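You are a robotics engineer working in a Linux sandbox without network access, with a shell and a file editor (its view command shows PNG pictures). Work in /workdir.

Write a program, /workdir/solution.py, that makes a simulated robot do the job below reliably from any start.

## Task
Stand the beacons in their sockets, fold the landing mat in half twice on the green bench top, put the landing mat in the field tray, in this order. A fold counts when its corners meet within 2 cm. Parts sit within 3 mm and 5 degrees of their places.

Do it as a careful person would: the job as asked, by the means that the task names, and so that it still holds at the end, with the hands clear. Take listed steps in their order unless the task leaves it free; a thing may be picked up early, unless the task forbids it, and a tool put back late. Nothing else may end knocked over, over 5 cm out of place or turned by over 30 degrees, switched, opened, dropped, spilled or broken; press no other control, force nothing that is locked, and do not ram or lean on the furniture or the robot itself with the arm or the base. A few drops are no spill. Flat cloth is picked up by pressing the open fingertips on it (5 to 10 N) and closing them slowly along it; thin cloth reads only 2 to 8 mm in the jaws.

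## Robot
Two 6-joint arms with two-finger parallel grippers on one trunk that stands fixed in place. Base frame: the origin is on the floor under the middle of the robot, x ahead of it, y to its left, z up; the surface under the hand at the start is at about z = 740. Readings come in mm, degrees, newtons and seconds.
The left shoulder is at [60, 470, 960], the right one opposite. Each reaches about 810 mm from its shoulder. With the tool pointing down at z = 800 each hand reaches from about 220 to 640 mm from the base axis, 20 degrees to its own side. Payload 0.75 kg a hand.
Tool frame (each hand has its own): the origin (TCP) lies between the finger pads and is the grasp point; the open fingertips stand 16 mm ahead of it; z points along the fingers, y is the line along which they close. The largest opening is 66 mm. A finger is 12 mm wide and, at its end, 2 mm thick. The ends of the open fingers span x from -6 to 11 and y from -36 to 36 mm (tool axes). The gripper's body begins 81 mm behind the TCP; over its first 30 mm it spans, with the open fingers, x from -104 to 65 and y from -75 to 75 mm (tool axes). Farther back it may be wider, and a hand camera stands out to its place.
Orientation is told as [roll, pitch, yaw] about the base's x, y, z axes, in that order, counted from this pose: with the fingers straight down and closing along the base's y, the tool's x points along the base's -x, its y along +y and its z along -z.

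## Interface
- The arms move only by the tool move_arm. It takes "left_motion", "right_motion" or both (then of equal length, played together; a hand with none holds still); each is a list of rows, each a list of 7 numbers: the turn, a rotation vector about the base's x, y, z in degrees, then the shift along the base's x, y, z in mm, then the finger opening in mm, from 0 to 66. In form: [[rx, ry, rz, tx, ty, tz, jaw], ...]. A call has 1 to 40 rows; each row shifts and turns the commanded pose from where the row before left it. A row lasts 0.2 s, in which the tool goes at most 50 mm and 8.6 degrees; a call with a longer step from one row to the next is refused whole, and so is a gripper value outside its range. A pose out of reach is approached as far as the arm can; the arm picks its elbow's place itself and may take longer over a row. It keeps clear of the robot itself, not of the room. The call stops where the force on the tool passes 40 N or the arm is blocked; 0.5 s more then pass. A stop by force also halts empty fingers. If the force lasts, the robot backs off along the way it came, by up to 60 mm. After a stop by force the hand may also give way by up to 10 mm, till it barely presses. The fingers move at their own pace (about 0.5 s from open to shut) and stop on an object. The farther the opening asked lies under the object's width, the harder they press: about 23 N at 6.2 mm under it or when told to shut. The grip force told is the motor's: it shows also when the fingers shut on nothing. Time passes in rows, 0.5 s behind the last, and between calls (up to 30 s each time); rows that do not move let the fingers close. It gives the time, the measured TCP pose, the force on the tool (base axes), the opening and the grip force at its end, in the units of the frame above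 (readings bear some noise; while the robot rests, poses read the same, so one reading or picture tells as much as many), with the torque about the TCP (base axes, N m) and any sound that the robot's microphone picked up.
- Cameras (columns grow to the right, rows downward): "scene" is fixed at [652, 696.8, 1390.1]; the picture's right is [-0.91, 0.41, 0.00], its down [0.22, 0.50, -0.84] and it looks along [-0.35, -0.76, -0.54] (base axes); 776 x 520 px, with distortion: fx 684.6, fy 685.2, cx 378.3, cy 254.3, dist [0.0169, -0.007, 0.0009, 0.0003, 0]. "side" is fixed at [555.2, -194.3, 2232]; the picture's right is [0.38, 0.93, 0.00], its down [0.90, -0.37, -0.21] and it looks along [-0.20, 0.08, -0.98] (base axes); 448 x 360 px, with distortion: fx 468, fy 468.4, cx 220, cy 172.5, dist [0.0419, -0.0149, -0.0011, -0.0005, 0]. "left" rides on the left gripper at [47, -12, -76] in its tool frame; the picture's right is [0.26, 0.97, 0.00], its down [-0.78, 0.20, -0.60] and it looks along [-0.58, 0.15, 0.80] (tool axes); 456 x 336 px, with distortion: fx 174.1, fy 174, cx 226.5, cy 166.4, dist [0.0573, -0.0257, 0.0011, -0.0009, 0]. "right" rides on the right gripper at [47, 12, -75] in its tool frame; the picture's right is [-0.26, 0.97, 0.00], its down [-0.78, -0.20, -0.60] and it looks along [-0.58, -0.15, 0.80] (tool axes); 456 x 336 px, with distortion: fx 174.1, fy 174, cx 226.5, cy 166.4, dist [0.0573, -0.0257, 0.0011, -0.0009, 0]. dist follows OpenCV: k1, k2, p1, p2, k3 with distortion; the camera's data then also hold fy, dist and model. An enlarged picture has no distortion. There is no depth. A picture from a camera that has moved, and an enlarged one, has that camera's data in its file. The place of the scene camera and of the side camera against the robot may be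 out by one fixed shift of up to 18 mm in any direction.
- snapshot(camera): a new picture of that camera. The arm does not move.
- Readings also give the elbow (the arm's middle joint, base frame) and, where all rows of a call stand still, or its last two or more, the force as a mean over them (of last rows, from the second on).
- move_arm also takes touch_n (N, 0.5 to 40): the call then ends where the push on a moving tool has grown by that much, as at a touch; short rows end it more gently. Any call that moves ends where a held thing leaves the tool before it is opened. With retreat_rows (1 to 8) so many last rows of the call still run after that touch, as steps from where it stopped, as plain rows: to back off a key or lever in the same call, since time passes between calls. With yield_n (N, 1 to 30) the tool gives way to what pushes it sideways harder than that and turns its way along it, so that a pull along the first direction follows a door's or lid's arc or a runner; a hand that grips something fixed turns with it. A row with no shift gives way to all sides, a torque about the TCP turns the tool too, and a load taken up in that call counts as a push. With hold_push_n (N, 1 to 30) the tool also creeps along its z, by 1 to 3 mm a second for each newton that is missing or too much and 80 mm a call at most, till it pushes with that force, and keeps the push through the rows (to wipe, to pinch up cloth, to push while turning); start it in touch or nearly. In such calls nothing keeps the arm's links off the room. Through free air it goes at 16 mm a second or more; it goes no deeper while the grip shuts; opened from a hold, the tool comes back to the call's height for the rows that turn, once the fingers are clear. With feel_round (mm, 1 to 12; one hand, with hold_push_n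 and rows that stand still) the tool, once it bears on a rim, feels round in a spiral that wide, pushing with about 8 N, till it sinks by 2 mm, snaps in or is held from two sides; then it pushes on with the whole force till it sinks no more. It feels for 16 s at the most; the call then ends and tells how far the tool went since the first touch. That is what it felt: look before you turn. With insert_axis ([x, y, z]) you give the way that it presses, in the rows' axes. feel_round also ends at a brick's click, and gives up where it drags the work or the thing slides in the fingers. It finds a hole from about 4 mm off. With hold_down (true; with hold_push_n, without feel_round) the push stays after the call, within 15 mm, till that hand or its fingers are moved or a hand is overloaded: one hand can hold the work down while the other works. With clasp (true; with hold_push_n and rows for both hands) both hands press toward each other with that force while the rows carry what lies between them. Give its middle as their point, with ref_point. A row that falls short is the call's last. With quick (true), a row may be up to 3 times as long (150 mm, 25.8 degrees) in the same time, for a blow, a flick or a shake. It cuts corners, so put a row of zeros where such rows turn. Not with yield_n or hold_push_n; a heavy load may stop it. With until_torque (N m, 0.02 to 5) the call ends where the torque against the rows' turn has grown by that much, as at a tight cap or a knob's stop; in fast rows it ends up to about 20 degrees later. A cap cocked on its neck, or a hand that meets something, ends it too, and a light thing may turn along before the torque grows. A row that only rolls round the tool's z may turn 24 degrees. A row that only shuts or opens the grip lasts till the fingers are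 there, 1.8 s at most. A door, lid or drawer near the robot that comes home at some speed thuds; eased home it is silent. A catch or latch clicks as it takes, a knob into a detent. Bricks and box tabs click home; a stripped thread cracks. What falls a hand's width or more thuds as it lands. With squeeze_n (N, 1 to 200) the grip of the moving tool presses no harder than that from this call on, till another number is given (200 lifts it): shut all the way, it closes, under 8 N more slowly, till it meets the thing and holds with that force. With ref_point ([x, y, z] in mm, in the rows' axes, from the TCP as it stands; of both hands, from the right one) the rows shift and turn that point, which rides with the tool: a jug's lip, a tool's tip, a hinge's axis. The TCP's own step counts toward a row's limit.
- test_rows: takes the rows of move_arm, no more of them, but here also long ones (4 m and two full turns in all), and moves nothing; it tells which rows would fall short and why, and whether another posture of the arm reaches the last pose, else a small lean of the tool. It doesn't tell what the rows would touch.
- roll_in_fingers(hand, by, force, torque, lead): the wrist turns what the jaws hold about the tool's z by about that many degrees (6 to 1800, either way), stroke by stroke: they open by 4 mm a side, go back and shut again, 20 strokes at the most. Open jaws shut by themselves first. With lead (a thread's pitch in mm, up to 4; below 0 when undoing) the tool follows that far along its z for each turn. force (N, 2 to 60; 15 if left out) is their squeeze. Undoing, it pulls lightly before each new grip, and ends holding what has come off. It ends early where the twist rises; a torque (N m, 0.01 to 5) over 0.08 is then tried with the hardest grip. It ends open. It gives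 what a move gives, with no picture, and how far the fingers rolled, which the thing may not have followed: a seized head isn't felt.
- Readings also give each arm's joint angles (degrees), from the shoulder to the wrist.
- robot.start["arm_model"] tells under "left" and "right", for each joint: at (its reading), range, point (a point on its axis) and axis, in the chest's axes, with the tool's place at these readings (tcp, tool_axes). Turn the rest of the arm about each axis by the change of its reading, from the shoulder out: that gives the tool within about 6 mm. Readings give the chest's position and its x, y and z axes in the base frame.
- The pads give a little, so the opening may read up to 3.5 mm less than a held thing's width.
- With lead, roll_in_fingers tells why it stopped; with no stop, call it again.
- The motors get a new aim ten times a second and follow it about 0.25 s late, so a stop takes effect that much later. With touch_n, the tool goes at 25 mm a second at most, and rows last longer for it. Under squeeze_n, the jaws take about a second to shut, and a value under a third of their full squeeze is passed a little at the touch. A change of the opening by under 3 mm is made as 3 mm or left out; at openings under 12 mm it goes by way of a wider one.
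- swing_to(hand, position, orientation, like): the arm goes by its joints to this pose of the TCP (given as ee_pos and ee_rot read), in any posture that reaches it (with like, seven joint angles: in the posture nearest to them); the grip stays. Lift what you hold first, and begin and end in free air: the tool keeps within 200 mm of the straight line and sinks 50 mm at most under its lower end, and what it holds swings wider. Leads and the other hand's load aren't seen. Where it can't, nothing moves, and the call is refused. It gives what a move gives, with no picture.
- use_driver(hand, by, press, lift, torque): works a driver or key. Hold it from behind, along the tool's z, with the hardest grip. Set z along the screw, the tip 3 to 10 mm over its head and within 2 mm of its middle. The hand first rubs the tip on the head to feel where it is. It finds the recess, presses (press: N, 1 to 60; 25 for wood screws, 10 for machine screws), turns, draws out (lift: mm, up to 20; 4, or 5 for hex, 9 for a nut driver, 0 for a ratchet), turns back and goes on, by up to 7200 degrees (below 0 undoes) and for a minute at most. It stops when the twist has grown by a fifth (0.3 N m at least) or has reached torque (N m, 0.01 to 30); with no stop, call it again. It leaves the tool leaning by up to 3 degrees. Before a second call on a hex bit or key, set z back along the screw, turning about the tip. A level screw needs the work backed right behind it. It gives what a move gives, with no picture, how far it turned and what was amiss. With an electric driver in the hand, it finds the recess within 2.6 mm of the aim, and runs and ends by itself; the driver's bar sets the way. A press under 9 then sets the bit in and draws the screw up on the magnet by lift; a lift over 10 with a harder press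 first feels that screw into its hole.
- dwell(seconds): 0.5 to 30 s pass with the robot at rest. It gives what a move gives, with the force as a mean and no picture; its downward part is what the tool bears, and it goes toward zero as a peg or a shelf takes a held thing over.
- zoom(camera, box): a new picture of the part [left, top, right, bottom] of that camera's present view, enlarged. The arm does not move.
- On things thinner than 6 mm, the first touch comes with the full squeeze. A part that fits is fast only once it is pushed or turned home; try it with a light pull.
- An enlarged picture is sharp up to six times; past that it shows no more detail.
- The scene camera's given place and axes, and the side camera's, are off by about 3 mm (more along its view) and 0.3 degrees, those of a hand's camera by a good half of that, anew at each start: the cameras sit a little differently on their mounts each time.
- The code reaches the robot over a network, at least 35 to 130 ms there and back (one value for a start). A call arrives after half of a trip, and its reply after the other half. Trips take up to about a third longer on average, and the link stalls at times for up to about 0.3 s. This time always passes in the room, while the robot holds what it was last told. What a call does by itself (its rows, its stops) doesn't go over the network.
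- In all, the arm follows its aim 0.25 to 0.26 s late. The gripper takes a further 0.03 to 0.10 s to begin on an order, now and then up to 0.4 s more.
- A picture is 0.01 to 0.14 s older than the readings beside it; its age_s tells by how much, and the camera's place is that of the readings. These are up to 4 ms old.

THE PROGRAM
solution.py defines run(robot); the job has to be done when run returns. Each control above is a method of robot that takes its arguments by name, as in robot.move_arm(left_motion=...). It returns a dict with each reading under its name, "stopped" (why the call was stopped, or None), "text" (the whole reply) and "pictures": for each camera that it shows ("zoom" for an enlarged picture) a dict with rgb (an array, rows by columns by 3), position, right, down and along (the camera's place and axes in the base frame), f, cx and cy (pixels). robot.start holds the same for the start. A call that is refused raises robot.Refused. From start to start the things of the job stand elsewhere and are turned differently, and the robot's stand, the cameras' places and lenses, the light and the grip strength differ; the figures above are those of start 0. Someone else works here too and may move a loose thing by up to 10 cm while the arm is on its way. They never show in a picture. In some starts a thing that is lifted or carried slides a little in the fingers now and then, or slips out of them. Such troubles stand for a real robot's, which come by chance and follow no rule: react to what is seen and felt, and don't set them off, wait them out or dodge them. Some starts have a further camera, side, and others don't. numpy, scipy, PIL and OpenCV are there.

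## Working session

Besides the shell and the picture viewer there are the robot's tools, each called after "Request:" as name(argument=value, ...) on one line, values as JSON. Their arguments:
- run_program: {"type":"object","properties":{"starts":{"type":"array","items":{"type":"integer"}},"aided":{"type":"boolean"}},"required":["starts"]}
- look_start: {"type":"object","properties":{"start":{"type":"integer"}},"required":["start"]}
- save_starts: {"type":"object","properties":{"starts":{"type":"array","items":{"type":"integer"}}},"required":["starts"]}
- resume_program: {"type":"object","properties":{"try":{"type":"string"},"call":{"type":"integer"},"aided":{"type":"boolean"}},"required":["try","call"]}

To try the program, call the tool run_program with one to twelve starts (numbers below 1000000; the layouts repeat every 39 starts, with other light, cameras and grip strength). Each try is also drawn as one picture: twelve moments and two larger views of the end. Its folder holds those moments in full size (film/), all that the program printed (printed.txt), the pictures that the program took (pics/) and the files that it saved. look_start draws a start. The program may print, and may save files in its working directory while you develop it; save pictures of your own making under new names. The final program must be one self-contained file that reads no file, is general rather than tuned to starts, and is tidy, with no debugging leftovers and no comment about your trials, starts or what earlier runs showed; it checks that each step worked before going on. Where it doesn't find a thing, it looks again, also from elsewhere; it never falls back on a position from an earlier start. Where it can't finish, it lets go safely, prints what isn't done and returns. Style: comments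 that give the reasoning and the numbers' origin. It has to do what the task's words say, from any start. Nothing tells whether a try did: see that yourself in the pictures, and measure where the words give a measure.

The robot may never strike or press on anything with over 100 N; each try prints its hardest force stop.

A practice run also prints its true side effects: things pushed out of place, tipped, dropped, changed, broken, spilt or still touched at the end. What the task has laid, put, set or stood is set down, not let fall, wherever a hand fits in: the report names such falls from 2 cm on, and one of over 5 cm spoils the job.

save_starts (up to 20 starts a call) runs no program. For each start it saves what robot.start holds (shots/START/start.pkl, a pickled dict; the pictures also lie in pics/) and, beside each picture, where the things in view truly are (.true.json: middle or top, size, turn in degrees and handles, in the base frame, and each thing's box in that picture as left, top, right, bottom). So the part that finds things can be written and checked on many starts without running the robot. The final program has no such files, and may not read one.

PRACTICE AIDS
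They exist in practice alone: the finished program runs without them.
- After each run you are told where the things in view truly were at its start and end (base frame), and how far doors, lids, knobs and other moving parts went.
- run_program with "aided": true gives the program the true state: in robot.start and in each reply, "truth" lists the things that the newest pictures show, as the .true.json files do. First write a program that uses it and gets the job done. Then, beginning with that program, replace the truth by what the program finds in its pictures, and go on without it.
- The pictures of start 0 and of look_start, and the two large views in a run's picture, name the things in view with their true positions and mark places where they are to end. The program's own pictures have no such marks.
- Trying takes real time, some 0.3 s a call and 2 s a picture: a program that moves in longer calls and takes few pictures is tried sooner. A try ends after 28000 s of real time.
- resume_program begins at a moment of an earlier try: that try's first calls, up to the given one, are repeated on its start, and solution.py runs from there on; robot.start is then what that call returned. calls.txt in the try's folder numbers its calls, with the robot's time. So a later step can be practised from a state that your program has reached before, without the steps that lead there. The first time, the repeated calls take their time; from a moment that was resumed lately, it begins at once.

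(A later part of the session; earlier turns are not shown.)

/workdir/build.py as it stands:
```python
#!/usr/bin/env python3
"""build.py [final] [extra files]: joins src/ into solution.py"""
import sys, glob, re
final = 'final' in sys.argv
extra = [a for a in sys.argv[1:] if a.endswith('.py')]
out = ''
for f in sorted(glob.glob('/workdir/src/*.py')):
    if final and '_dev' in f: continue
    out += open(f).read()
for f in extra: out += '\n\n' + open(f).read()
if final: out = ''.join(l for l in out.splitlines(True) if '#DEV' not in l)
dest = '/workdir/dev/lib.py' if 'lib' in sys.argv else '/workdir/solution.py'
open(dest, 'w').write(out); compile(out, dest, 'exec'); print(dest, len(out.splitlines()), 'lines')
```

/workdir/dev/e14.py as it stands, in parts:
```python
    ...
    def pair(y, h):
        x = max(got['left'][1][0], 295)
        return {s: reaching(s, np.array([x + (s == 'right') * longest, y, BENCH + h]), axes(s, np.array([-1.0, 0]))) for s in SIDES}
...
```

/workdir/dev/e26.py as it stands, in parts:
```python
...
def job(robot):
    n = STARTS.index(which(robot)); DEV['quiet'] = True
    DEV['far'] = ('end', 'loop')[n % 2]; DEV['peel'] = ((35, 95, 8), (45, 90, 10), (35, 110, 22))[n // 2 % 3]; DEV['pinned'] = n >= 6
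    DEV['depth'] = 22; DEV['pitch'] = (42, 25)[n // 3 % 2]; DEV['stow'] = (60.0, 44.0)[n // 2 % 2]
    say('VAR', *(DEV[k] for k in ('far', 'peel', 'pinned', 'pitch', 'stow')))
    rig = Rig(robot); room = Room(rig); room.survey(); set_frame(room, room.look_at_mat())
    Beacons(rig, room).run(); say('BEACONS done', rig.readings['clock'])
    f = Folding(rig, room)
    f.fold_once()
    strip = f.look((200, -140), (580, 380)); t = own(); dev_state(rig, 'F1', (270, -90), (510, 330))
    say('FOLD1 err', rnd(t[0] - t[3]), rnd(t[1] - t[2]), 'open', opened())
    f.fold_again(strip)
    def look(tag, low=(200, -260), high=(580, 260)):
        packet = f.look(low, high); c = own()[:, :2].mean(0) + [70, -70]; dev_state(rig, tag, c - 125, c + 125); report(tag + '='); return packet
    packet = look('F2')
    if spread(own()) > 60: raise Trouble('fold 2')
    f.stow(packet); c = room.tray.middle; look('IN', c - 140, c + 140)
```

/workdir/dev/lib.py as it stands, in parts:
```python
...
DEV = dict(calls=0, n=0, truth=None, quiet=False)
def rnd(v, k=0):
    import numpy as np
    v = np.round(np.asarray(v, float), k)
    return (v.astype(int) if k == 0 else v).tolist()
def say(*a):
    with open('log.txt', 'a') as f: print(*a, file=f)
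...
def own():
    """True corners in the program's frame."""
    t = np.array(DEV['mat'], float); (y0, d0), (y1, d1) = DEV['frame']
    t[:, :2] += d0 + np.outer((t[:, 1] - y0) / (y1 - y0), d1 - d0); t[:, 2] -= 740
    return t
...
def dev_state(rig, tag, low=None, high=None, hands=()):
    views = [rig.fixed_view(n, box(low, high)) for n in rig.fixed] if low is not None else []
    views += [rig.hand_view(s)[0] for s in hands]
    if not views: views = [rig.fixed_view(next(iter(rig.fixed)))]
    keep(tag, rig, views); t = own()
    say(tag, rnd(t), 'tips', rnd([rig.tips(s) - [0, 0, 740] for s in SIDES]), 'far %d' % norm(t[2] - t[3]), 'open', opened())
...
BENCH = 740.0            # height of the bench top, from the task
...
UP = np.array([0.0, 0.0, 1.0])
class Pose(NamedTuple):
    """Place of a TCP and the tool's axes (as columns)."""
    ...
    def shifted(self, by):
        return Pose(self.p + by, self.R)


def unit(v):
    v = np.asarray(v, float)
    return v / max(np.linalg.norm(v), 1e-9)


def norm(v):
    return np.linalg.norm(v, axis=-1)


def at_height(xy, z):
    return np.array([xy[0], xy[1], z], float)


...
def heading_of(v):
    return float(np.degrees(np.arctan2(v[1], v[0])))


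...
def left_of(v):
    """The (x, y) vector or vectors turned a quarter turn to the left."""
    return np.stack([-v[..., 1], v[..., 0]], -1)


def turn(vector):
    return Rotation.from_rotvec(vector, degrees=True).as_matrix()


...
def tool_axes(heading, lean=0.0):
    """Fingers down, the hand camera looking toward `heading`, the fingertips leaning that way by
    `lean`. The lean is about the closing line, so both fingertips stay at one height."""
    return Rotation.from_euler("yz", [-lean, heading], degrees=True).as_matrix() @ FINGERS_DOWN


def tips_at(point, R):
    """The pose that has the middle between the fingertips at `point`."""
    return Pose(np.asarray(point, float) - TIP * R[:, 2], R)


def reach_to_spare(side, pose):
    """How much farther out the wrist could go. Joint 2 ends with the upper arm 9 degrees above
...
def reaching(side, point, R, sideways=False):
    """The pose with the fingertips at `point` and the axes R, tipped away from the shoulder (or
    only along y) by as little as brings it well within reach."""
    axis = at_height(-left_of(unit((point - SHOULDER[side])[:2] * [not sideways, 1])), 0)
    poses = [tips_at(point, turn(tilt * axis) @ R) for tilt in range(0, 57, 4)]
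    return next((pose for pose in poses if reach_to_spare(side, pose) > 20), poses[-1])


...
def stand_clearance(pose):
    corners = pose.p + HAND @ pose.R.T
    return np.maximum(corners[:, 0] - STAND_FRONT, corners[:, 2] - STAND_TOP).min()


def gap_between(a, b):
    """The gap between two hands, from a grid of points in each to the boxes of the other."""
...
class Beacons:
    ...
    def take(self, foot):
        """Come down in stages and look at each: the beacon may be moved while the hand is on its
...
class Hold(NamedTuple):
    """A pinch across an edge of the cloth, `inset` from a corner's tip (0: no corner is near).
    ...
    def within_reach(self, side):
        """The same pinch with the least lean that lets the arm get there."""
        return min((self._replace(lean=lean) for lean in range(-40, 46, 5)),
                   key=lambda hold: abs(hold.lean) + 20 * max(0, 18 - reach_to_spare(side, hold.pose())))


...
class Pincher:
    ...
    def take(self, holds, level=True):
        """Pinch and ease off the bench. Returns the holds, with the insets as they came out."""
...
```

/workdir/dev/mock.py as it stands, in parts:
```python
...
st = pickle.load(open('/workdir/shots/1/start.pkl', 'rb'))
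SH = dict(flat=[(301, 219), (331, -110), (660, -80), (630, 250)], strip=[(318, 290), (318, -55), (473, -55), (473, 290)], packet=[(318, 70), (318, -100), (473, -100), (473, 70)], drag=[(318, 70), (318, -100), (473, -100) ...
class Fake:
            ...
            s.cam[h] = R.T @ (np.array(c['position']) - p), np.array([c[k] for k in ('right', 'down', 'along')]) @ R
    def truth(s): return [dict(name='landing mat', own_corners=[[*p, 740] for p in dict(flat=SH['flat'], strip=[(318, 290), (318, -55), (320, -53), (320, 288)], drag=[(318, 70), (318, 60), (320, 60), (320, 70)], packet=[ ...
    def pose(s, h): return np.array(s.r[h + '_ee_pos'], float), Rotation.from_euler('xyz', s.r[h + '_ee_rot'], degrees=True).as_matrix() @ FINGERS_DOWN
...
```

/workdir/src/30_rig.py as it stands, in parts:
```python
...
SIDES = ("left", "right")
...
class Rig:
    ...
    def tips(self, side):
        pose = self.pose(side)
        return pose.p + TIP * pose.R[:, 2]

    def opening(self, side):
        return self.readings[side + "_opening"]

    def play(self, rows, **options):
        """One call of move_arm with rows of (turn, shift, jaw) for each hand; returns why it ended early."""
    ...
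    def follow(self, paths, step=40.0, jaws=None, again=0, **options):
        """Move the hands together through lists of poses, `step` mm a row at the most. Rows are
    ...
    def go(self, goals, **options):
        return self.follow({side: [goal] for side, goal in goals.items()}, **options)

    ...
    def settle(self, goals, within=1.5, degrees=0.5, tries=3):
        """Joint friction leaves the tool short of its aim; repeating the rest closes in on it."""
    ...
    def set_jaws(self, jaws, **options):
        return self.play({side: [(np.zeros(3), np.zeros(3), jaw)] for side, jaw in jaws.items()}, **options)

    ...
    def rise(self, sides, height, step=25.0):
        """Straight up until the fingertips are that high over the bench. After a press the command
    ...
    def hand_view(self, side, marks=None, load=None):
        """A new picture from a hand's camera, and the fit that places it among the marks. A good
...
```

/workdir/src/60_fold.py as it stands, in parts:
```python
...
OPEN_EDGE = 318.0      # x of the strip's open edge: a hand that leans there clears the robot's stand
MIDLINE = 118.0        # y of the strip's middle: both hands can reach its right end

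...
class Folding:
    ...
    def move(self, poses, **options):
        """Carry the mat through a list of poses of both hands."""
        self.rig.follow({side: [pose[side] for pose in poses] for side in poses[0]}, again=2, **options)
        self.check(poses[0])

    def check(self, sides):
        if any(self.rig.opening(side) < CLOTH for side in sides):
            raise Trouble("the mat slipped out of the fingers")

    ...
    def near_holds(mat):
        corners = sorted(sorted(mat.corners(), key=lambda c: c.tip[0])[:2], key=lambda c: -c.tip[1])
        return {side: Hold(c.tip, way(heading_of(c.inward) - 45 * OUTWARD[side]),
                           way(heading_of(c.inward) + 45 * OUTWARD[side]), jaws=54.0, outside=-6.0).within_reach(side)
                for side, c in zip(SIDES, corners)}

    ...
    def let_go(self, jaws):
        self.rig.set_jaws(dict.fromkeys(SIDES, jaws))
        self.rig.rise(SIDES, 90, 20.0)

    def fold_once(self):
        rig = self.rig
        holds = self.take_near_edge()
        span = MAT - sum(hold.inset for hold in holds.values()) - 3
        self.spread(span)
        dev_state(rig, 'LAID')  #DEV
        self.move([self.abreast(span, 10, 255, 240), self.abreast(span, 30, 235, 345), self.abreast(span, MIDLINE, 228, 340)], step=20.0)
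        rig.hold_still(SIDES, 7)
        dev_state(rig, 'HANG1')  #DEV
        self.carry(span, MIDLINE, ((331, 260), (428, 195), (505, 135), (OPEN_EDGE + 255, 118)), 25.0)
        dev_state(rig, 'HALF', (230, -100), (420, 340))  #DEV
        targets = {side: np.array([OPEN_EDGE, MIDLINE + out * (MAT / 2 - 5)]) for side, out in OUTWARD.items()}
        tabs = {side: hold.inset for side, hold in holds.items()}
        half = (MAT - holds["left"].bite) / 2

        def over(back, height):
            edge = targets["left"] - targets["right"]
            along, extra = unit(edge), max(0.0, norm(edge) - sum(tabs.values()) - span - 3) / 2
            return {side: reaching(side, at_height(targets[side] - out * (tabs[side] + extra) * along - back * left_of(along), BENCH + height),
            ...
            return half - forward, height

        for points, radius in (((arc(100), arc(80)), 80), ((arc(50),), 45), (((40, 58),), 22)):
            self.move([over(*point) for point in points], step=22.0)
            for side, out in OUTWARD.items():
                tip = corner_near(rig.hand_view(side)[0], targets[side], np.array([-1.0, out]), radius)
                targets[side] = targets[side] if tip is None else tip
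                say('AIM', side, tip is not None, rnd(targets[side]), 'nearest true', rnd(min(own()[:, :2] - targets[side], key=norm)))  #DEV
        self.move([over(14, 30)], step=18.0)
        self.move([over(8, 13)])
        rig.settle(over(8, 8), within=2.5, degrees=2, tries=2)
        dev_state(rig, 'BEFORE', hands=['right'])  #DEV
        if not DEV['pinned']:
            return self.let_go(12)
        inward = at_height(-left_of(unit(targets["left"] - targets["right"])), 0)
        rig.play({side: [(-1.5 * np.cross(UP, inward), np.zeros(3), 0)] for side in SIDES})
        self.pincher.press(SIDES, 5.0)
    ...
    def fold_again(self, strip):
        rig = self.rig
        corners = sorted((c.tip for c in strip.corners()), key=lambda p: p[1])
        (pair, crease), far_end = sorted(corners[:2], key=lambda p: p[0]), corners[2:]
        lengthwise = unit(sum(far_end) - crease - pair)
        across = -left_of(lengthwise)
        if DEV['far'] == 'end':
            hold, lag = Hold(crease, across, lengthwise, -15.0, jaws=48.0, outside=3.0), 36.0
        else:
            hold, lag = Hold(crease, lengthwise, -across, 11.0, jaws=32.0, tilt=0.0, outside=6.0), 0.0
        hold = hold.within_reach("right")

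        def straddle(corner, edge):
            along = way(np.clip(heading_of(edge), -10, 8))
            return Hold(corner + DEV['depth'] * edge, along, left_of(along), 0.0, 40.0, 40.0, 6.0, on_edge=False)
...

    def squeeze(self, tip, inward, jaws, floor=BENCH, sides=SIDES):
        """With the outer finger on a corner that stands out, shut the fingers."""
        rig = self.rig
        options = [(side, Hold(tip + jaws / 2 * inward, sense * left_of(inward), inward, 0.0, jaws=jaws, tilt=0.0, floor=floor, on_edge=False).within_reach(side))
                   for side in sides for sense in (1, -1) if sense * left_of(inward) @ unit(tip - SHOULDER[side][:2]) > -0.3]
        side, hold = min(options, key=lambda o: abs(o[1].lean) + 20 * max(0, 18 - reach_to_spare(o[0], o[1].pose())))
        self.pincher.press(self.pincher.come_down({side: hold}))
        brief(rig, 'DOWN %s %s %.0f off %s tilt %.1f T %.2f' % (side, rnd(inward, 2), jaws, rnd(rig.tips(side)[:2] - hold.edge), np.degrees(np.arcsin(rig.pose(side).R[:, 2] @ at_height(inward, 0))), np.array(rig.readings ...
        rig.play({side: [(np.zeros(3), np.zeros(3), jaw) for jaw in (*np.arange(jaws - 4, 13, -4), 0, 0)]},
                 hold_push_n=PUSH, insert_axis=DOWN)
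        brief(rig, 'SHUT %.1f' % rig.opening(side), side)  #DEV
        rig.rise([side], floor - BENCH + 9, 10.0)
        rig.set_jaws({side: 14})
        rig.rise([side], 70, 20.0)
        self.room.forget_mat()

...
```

View /workdir/runs/038_start24/film.png

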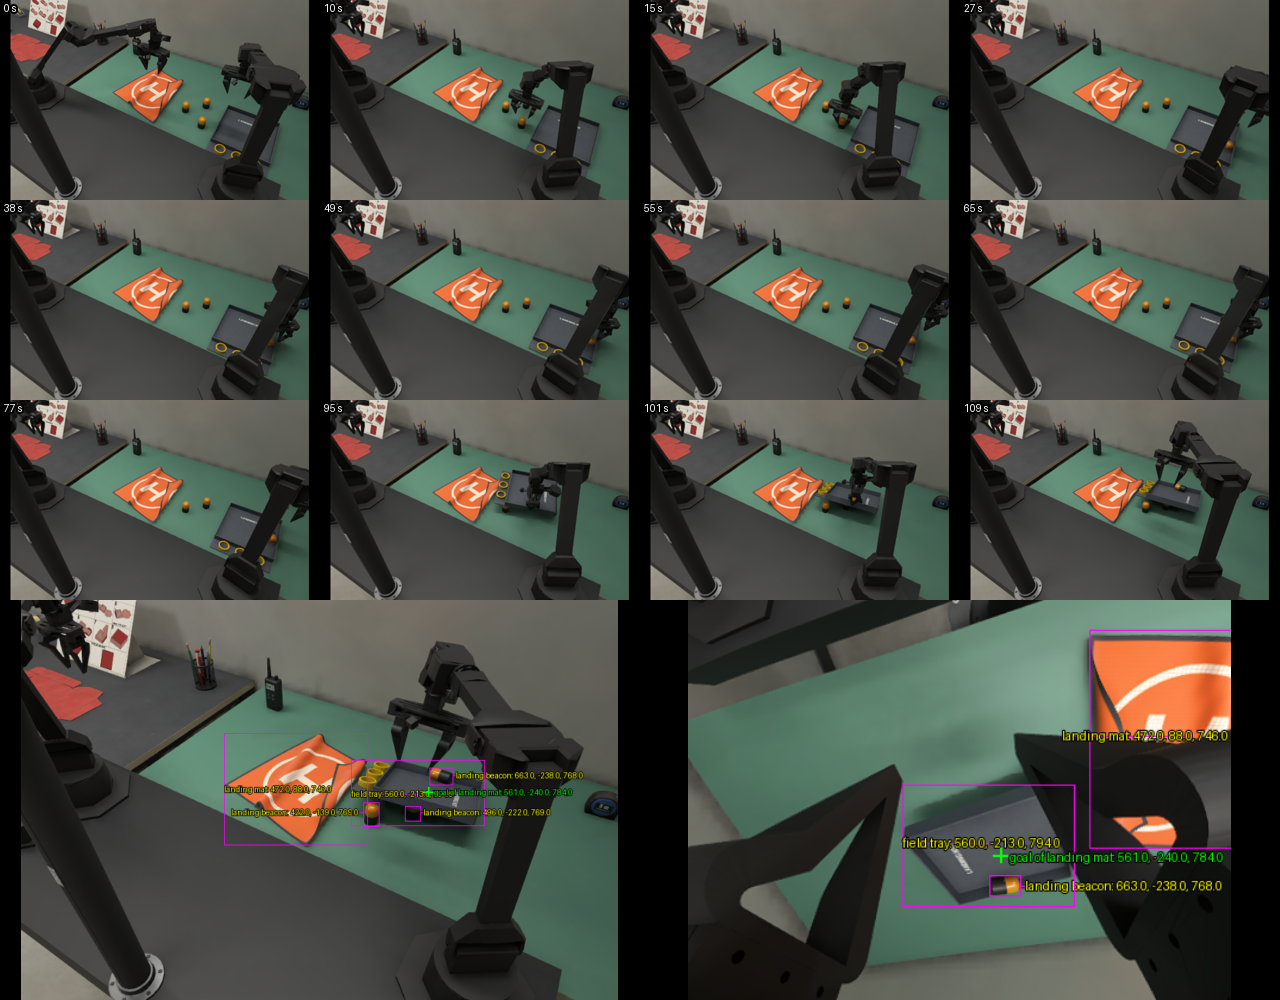

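```bash
cd /workdir && cp src/60_fold.py dev/old_60_038.py && python3 - <<'E'
s = open('src/60_fold.py').read()
s = s.replace("MIDLINE = 118.0 ", "MIDLINE = 60.0  ")
s = s.replace("jaws=54.0, outside=-6.0)", "jaws={'left': 54.0, 'right': 44.0}[side], outside={'left': 4.0, 'right': -6.0}[side])")
s = s.replace("(OPEN_EDGE + 255, 118)", "(OPEN_EDGE + 249, 118)").replace("(230, -100), (420, 340)", "(230, -160), (420, 280)")
a, b = s.index("        self.move([over(14, 30)], step=18.0)"), s.index("    def squeeze(")
s = s[:a] + '''        self.move([over(12, 30)], step=18.0)
        self.move([over(6, 13)])
        rig.settle(over(6, 8), within=2.5, degrees=2, tries=2)
        dev_state(rig, 'BEFORE', hands=['right'])  #DEV
        self.let_go(12)

    def fold_again(self, strip):
        rig = self.rig
        corners = sorted((c.tip for c in strip.corners()), key=lambda p: p[1])
        (pair, crease), far_end = sorted(corners[:2], key=lambda p: p[0]), corners[2:]
        lengthwise = unit(sum(far_end) - crease - pair)
        across = -left_of(lengthwise)
        if DEV['far'] == 'end':
            hold, lag = Hold(crease, across, lengthwise, -15.0, jaws=48.0, outside=3.0), 36.0
        else:
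            hold, lag = Hold(crease, lengthwise, -across, 11.0, jaws=32.0, tilt=0.0, outside=6.0), 0.0
        hold = hold.within_reach("right")
        rig.go({"left": tips_at(at_height(pair + 190 * lengthwise, BENCH + 150), tool_axes(-15, 20)), "right": hold.pose(130)}, step=48.0, jaws={"left": 60.0})
        rig.hand_view("left", self.room.marks)
        rig.go({"left": rig.pose("left").shifted([0, 50, 60])})
        say('F2 holds', rnd([pair, crease]), hold.lean, 'true', rnd(own()[1:3]))  #DEV
        hold = self.pincher.take({"right": hold}, level=DEV['far'] == 'end')["right"]
        dev_state(rig, 'EASED', pair - [50, 60], pair + [170, 140], hands=['left']); say('  rel', rnd(own()[1:3] + [0, 0, 740] - rig.tips('right')))  #DEV
        start = rig.tips("right")[:2]
        for height in (50, 90, 140, 190):
            if height <= DEV['high']:
                point = at_height(start + (height - 38) * lengthwise - 0.05 * height * across, BENCH + height)
                self.move([{"right": reaching("right", point, tool_axes(heading_of(hold.along)), True)}], step=15.0)
                dev_state(rig, 'UP%d' % height, pair - [50, 20], pair + [170, 200], hands=['left']); say('  rel', rnd(own()[1:3] + [0, 0, 740] - rig.tips('right')))  #DEV

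        def grasp(lean, back=0.0):
            corner = own()[1:3].mean(0) + BENCH * UP
            R = tool_axes(0, lean)
            edge = unit(rig.tips("right") - corner)
            point = corner + 16 * edge + 13 * unit(R[:, 2] - R[:, 2] @ edge * edge)
            return reaching("left", point, R, True).shifted(-back * R[:, 2])

        def margin(lean):
            return min(*(gap_between(grasp(lean, back), rig.pose("right")) - 14 for back in (0, 60)), stand_clearance(grasp(lean, 60)), 5)

        lean = max(range(12, 45, 4), key=margin)
        say('  lean', lean, 'margin', rnd(margin(lean)), 'spare', rnd(reach_to_spare('left', grasp(lean))))  #DEV
        rig.follow({"left": [grasp(lean, 70).shifted([0, 60, 10]), grasp(lean, 70)]}, step=30.0)
        dev_state(rig, 'OVER70', hands=['left'])  #DEV
        rig.go({"left": grasp(lean, 35)}, step=20.0)
        dev_state(rig, 'OVER35', hands=['left'])  #DEV
        goal = {"left": grasp(lean)}
        rig.go(goal, step=12.0)
        rig.settle(goal, within=3, degrees=3, tries=2)
        dev_state(rig, 'ASTRIDE', pair - [50, 20], pair + [170, 200], hands=['left']); say('  tool', rnd((own()[1:3] + [0, 0, 740] - rig.tips('left')) @ rig.pose('left').R))  #DEV
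        rig.play({"left": [(np.zeros(3), np.zeros(3), jaw) for jaw in (48, 36, 24, 12, 0, 0)]})
        dev_state(rig, 'GRASPED', pair - [50, 20], pair + [170, 200], hands=['left']); say('  jaws', rig.opening('left'), 'tool', rnd((own()[1:3] + [0, 0, 740] - rig.tips('left')) @ rig.pose('left').R))  #DEV
        self.check(SIDES)
        edge = norm(crease - pair) - (15 if DEV['far'] == 'end' else 26)
        width = np.sqrt((edge - 16) ** 2 - lag ** 2)

        def both(point, height, behind=0.0):
            points = {"left": point, "right": point + width * across + behind * lengthwise}
            axes = {"left": tool_axes(heading_of(across), max(lean, 30)), "right": tool_axes(heading_of(hold.along))}
            return {side: reaching(side, at_height(points[side], BENCH + height), axes[side], True) for side in SIDES}

        drawn = pair + 15 * across - (pair[1] + 170) * lengthwise
        self.move([both((rig.tips("left")[:2] + drawn) / 2, 150, lag), both(drawn, 165, lag)], step=20.0)
        dev_state(rig, 'DRAWN', drawn - [60, 40], drawn + [200, 320], hands=['left']); say('  tool', rnd((own()[1:3] + [0, 0, 740] - rig.tips('left')) @ rig.pose('left').R))  #DEV
        width = edge - 16
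        target = own()[[0, 3], :2].mean(0)
        tab = 15.0

        def over(back, height, behind=0.0):
            return both(target + tab * across - back * lengthwise, height, behind)

        self.move([over(190, 158, lag / 2), over(140, 152, lag / 3), over(70, 112)], step=22.0)
        dev_state(rig, 'ARC', hands=['left'])  #DEV
        target = own()[[0, 3], :2].mean(0)
        self.move([over(34, 62), over(18, 40)], step=18.0)
        low = {"left": over(14, 30)["left"], "right": over(14, DEV['drop'], 4.0)["right"]}
        rig.settle(low, within=4, degrees=3, tries=2)
        dev_state(rig, 'LOW', hands=['left', 'right']); say('  off', rnd([rig.pose(s).p - low[s].p for s in SIDES]))  #DEV
        rig.set_jaws({"right": 16})
        rig.rise(["right"], 80, 20.0)
        rig.go({"right": Pose(np.array([400.0, -330.0, 950.0]), tool_axes(0))}, step=48.0)
        R = turn(-DEV['pitch'] * at_height(across, 0)) @ tool_axes(heading_of(across), 16)
        self.move([{"left": tips_at(at_height(target + tab * across - 14 * lengthwise, BENCH + 28), R)}], step=18.0)
        dev_state(rig, 'UPRIGHT', target - [60, 200], target + [200, 60], hands=['left']); say('  rel', rnd(own()[1:3] + [0, 0, 740] - rig.tips('left')))  #DEV
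        target, tab = own()[[0, 3], :2].mean(0), np.clip((rig.tips("left")[:2] - own()[1:3, :2].mean(0)) @ across, -10, 30)
        place = {"left": tips_at(at_height(target + tab * across - 7 * lengthwise, BENCH + 11), R)}
        self.move([place])
        rig.settle(place, within=2.5, degrees=3, tries=2)
        dev_state(rig, 'PLACED', hands=['left']); say('  rel', rnd(own() + [0, 0, 740] - rig.tips('left')))  #DEV
        rig.set_jaws({"left": 12})
        rig.go({"left": rig.pose("left").shifted(-45 * R[:, 2])}, step=12.0)
        rig.rise(["left"], 90, 20.0)

''' + s[b:]
open('src/60_fold.py', 'w').write(s)
s = open('dev/e26.py').read()
a, b = s.index("    DEV['far'] ="), s.index("    rig = Rig")
s = s[:a] + '''    DEV['far'] = ('end', 'loop')[n % 2]; DEV['high'] = (90, 140, 190)[n // 2 % 3]; DEV['drop'] = (12, 36)[n // 6]
    DEV['pitch'] = (35, 15)[n // 3 % 2]; DEV['stow'] = (60.0, 46.0)[n // 2 % 2]
    say('VAR', *(DEV[k] for k in ('far', 'high', 'drop', 'pitch', 'stow')))
''' + s[b:].replace("(200, -140), (580, 380)", "(200, -200), (580, 320)").replace("(270, -90), (510, 330)", "(270, -150), (510, 270)")
open('dev/e27.py', 'w').write(s)
s = open('dev/mock.py').read()
s = s.replace("strip=[(318, 290), (318, -55), (473, -55), (473, 290)]", "strip=[(318, 232), (318, -113), (473, -113), (473, 232)]").replace("strip=[(318, 290), (318, -55), (320, -53), (320, 288)]", "strip=[(318, 232), (338, -10), (340, -13), (320, 230)]").replace("[[*p, 740] for p in", "[[*p, 740 + 90 * (p[1] < 0 and p[1] > -20)] for p in")
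open('dev/mock.py', 'w').write(s)
E
./build.py dev/e27.py && python3 dev/mock.py 2 5; grep -vE "^  (TRUE|fit|corner|edge|LEVEL)" /tmp/mock/log.txt | sed -n '/^EASED/,/F2=/p' | cut -c1-160 | head -60
```

```text
/workdir/solution.py 1724 lines
GAVE UP the mat was not found
GAVE UP the mat was not found
EASED [[319, 231, 0], [338, -11, 90], [340, -14, 90], [321, 229, 0]] tips [[319, 129, 210], [455, -93, 20]] far 259 open 0.5
  rel [[-117, 82, 70], [-115, 79, 70]]
 78 t=75 r [452.5,-80.8,806.0] [-0.0,-0.0,0.0] F[0,0,0] o1.7 g16   
UP50 [[319, 231, 0], [338, -11, 90], [340, -14, 90], [321, 229, 0]] tips [[319, 129, 210], [453, -81, 50]] far 259 open 0.5
  rel [[-114, 70, 40], [-112, 67, 40]]
 82 t=77 r [450.5,-41.9,846.0] [4.0,0.0,0.0] F[0,0,0] o1.7 g16   
UP90 [[319, 231, 0], [338, -11, 90], [340, -14, 90], [321, 229, 0]] tips [[319, 129, 210], [451, -41, 90]] far 259 open 0.5
  rel [[-112, 30, 0], [-110, 27, 0]]
 86 t=78 r [448.0,4.8,895.4] [16.0,0.0,0.0] F[0,0,0] o1.7 g16   
UP140 [[319, 231, 0], [338, -11, 90], [340, -14, 90], [321, 229, 0]] tips [[319, 129, 210], [448, 9, 140]] far 259 open 0.5
  rel [[-110, -20, -50], [-108, -23, -50]]
  lean 44 margin 1 spare 97
 90 t=80 l [299.4,-10.1,886.7] [-0.0,-44.0,0.0] F[0,1,0] o60.0 g16   
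OVER70 [[319, 231, 0], [338, -11, 90], [340, -14, 90], [321, 229, 0]] tips [[311, -10, 135], [448, 9, 140]] far 259 open 0.5
 92 t=81 l [323.8,-10.1,861.5] [-0.0,-44.0,0.0] F[0,1,0] o60.0 g16   
OVER35 [[319, 231, 0], [338, -11, 90], [340, -14, 90], [321, 229, 0]] tips [[335, -10, 110], [448, 9, 140]] far 259 open 0.5
 94 t=82 l [348.1,-10.1,836.4] [0.0,-44.0,-0.0] F[0,1,0] o60.0 g16   
ASTRIDE [[319, 231, 0], [338, -11, 90], [340, -14, 90], [321, 229, 0]] tips [[359, -10, 85], [448, 9, 140]] far 259 open 0.5
  tool [[11, -1, -18], [10, -4, -17]]
 98 t=84 l [348.1,-10.1,836.4] [0.0,-44.0,-0.0] F[0,1,0] o1.7 g16   
GRASPED [[319, 231, 0], [338, -11, 90], [340, -14, 90], [321, 229, 0]] tips [[359, -10, 85], [448, 9, 140]] far 259 open 0.5
  jaws 1.7 tool [[11, -1, -18], [10, -4, -17]]
 102 t=86 l [322.9,-163.9,914.8] [-41.0,-36.1,27.1] F[0,1,0] o1.7 g16 | r [451.6,-134.0,921.0] [0.0,-0.0,-0.0] F[0,0,0] o1.7 g16   
DRAWN [[318, 69, 0], [318, 59, 0], [320, 59, 0], [320, 69, 0]] tips [[334, -170, 165], [452, -134, 165]] far 9 open 0.5
  tool [[24, 282, 2], [23, 282, 4]]
 106 t=89 l [323.3,-0.8,863.5] [-0.0,-44.0,0.0] F[0,1,0] o1.7 g16 | r [457.4,-5.2,867.4] [16.0,0.0,0.0] F[0,0,0] o1.7 g16   
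ARC [[318, 69, 0], [318, 59, 0], [320, 59, 0], [320, 69, 0]] tips [[334, -1, 112], [457, -1, 112]] far 9 open 0.5
 108 t=91 l [323.3,51.2,791.5] [0.0,-44.0,-0.0] F[0,1,0] o1.7 g16 | r [457.4,43.7,794.1] [28.0,0.0,0.0] F[0,0,0] o1.7 g16   
 109 t=91 l [323.3,55.2,781.5] [0.0,-44.0,-0.0] F[0,1,0] o1.7 g16 | r [457.4,49.8,764.9] [36.0,0.0,0.0] F[0,0,0] o1.7 g16   
LOW [[318, 69, 0], [318, 59, 0], [320, 59, 0], [320, 69, 0]] tips [[334, 55, 30], [457, 59, 12]] far 9 open 0.5
  off [[0, 0, 0], [0, 0, 0]]
 112 t=92 r [457.4,49.8,764.9] [36.0,0.0,0.0] F[0,0,0] o16.0 g16   
 113 t=93 r [457.4,49.8,832.9] [36.0,0.0,0.0] F[0,0,0] o16.0 g16   
 114 t=96 r [400.0,-330.0,950.0] [0.0,-0.1,-0.1] F[0,0,0] o16.0 g16   
 115 t=97 l [330.0,64.0,780.6] [-36.1,-13.0,9.3] F[0,1,0] o1.7 g16   
UPRIGHT [[318, 69, 0], [318, 59, 0], [320, 59, 0], [320, 69, 0]] tips [[334, 55, 28], [400, -330, 194]] far 9 open 0.5
  rel [[-16, 4, -28], [-14, 4, -28]]
 119 t=98 l [330.0,71.0,763.6] [-36.1,-13.0,9.3] F[0,1,0] o1.7 g16   
PLACED [[318, 69, 0], [318, 59, 0], [320, 59, 0], [320, 69, 0]] tips [[334, 62, 11], [400, -330, 194]] far 9 open 0.5
  rel [[-16, 7, -11], [-16, -3, -11], [-14, -3, -11], [-14, 7, -11]]
 121 t=99 l [330.0,71.0,763.6] [-36.1,-13.0,9.3] F[0,1,0] o12.0 g16   
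 122 t=100 l [317.6,95.9,799.0] [-36.1,-13.0,9.3] F[0,1,0] o12.0 g16   
 123 t=101 l [317.6,95.9,842.6] [-36.1,-13.0,9.3] F[0,1,0] o12.0 g16   
 124 t=105 l [235.0,625.0,1050.0] [0.0,-0.0,0.0] F[0,1,0] o12.0 g16 | r [235.0,-625.0,1050.0] [-0.0,-0.0,0.0] F[0,0,0] o16.0 g16   
mat [[473, -98], [473, 68], [319, 68], [319, -98]] area 0.20 True
F2 [[318, 69, 0], [318, 59, 0], [320, 59, 0], [320, 69, 0]] tips [[235, 625, 294], [235, -625, 294]] far 9 open 0.5
F2= [[-1, 5, 0], [-1, -5, 0], [1, -5, 0], [1, 5, 0]] at [319, 64] spread 10 flat 10 open 0.5
EASED [[319, 231, 0], [338, -11, 90], [340, -14, 90], [321, 229, 0]] tips [[319, 129, 210], [463, -102, 20]] far 259 open 0.5
  rel [[-125, 91, 70], [-123, 88, 70]]
 220 t=70 r [460.5,-90.0,806.0] [-0.0,0.0,90.0] F[0,0,0] o1.7 g16   
UP50 [[319, 231, 0], [338, -11, 90], [340, -14, 90], [321, 229, 0]] tips [[319, 129, 210], [461, -90, 50]] far 259 open 0.5
  rel [[-122, 79, 40], [-120, 76, 40]]
 224 t=71 r [458.5,-50.0,846.0] [0.0,0.0,90.0] F[0,0,0] o1.7 g16   
UP90 [[319, 231, 0], [338, -11, 90], [340, -14, 90], [321, 229, 0]] tips [[319, 129, 210], [459, -50, 90]] far 259 open 0.5
  rel [[-120, 39, 0], [-118, 36, 0]]
 228 t=73 r [456.0,-4.4,895.4] [0.0,-16.0,90.0] F[0,0,0] o1.7 g16   
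UP140 [[319, 231, 0], [338, -11, 90], [340, -14, 90], [321, 229, 0]] tips [[319, 129, 210], [456, 0, 140]] far 259 open 0.5
  rel [[-118, -11, -50], [-116, -14, -50]]
 232 t=74 r [453.5,41.5,943.6] [0.0,-32.0,90.0] F[0,0,0] o1.7 g16   
UP190 [[319, 231, 0], [338, -11, 90], [340, -14, 90], [321, 229, 0]] tips [[319, 129, 210], [454, 50, 190]] far 259 open 0.5
```

```bash
cd /workdir && wc -l src/*.py dev/e27.py solution.py && cat dev/e27.py
```

```text
    79 src/05_dev.py
   156 src/10_geometry.py
   252 src/20_vision.py
   196 src/22_kit.py
    64 src/25_mat.py
   183 src/30_rig.py
    86 src/35_room.py
   257 src/40_beacons.py
   162 src/50_pinch.py
   266 src/60_fold.py
    21 dev/e27.py
  1724 solution.py
  3446 total
STARTS = [1, 17, 3, 6, 7, 20, 11, 14, 16, 19, 24, 33]
def run(robot):
    try: job(robot)
    except Trouble as t: say('GAVE UP', t); print('GAVE UP', t)
def job(robot):
    n = STARTS.index(which(robot)); DEV['quiet'] = True
    DEV['far'] = ('end', 'loop')[n % 2]; DEV['high'] = (90, 140, 190)[n // 2 % 3]; DEV['drop'] = (12, 36)[n // 6]
    DEV['pitch'] = (35, 15)[n // 3 % 2]; DEV['stow'] = (60.0, 46.0)[n // 2 % 2]
    say('VAR', *(DEV[k] for k in ('far', 'high', 'drop', 'pitch', 'stow')))
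    rig = Rig(robot); room = Room(rig); room.survey(); set_frame(room, room.look_at_mat())
    Beacons(rig, room).run(); say('BEACONS done', rig.readings['clock'])
    f = Folding(rig, room)
    f.fold_once()
    strip = f.look((200, -200), (580, 320)); t = own(); dev_state(rig, 'F1', (270, -150), (510, 270))
    say('FOLD1 err', rnd(t[0] - t[3]), rnd(t[1] - t[2]), 'open', opened())
    f.fold_again(strip)
    def look(tag, low=(200, -260), high=(580, 260)):
        packet = f.look(low, high); c = own()[:, :2].mean(0) + [70, -70]; dev_state(rig, tag, c - 125, c + 125); report(tag + '='); return packet
    packet = look('F2')
    if spread(own()) > 60: raise Trouble('fold 2')
    f.stow(packet); c = room.tray.middle; look('IN', c - 140, c + 140)
```

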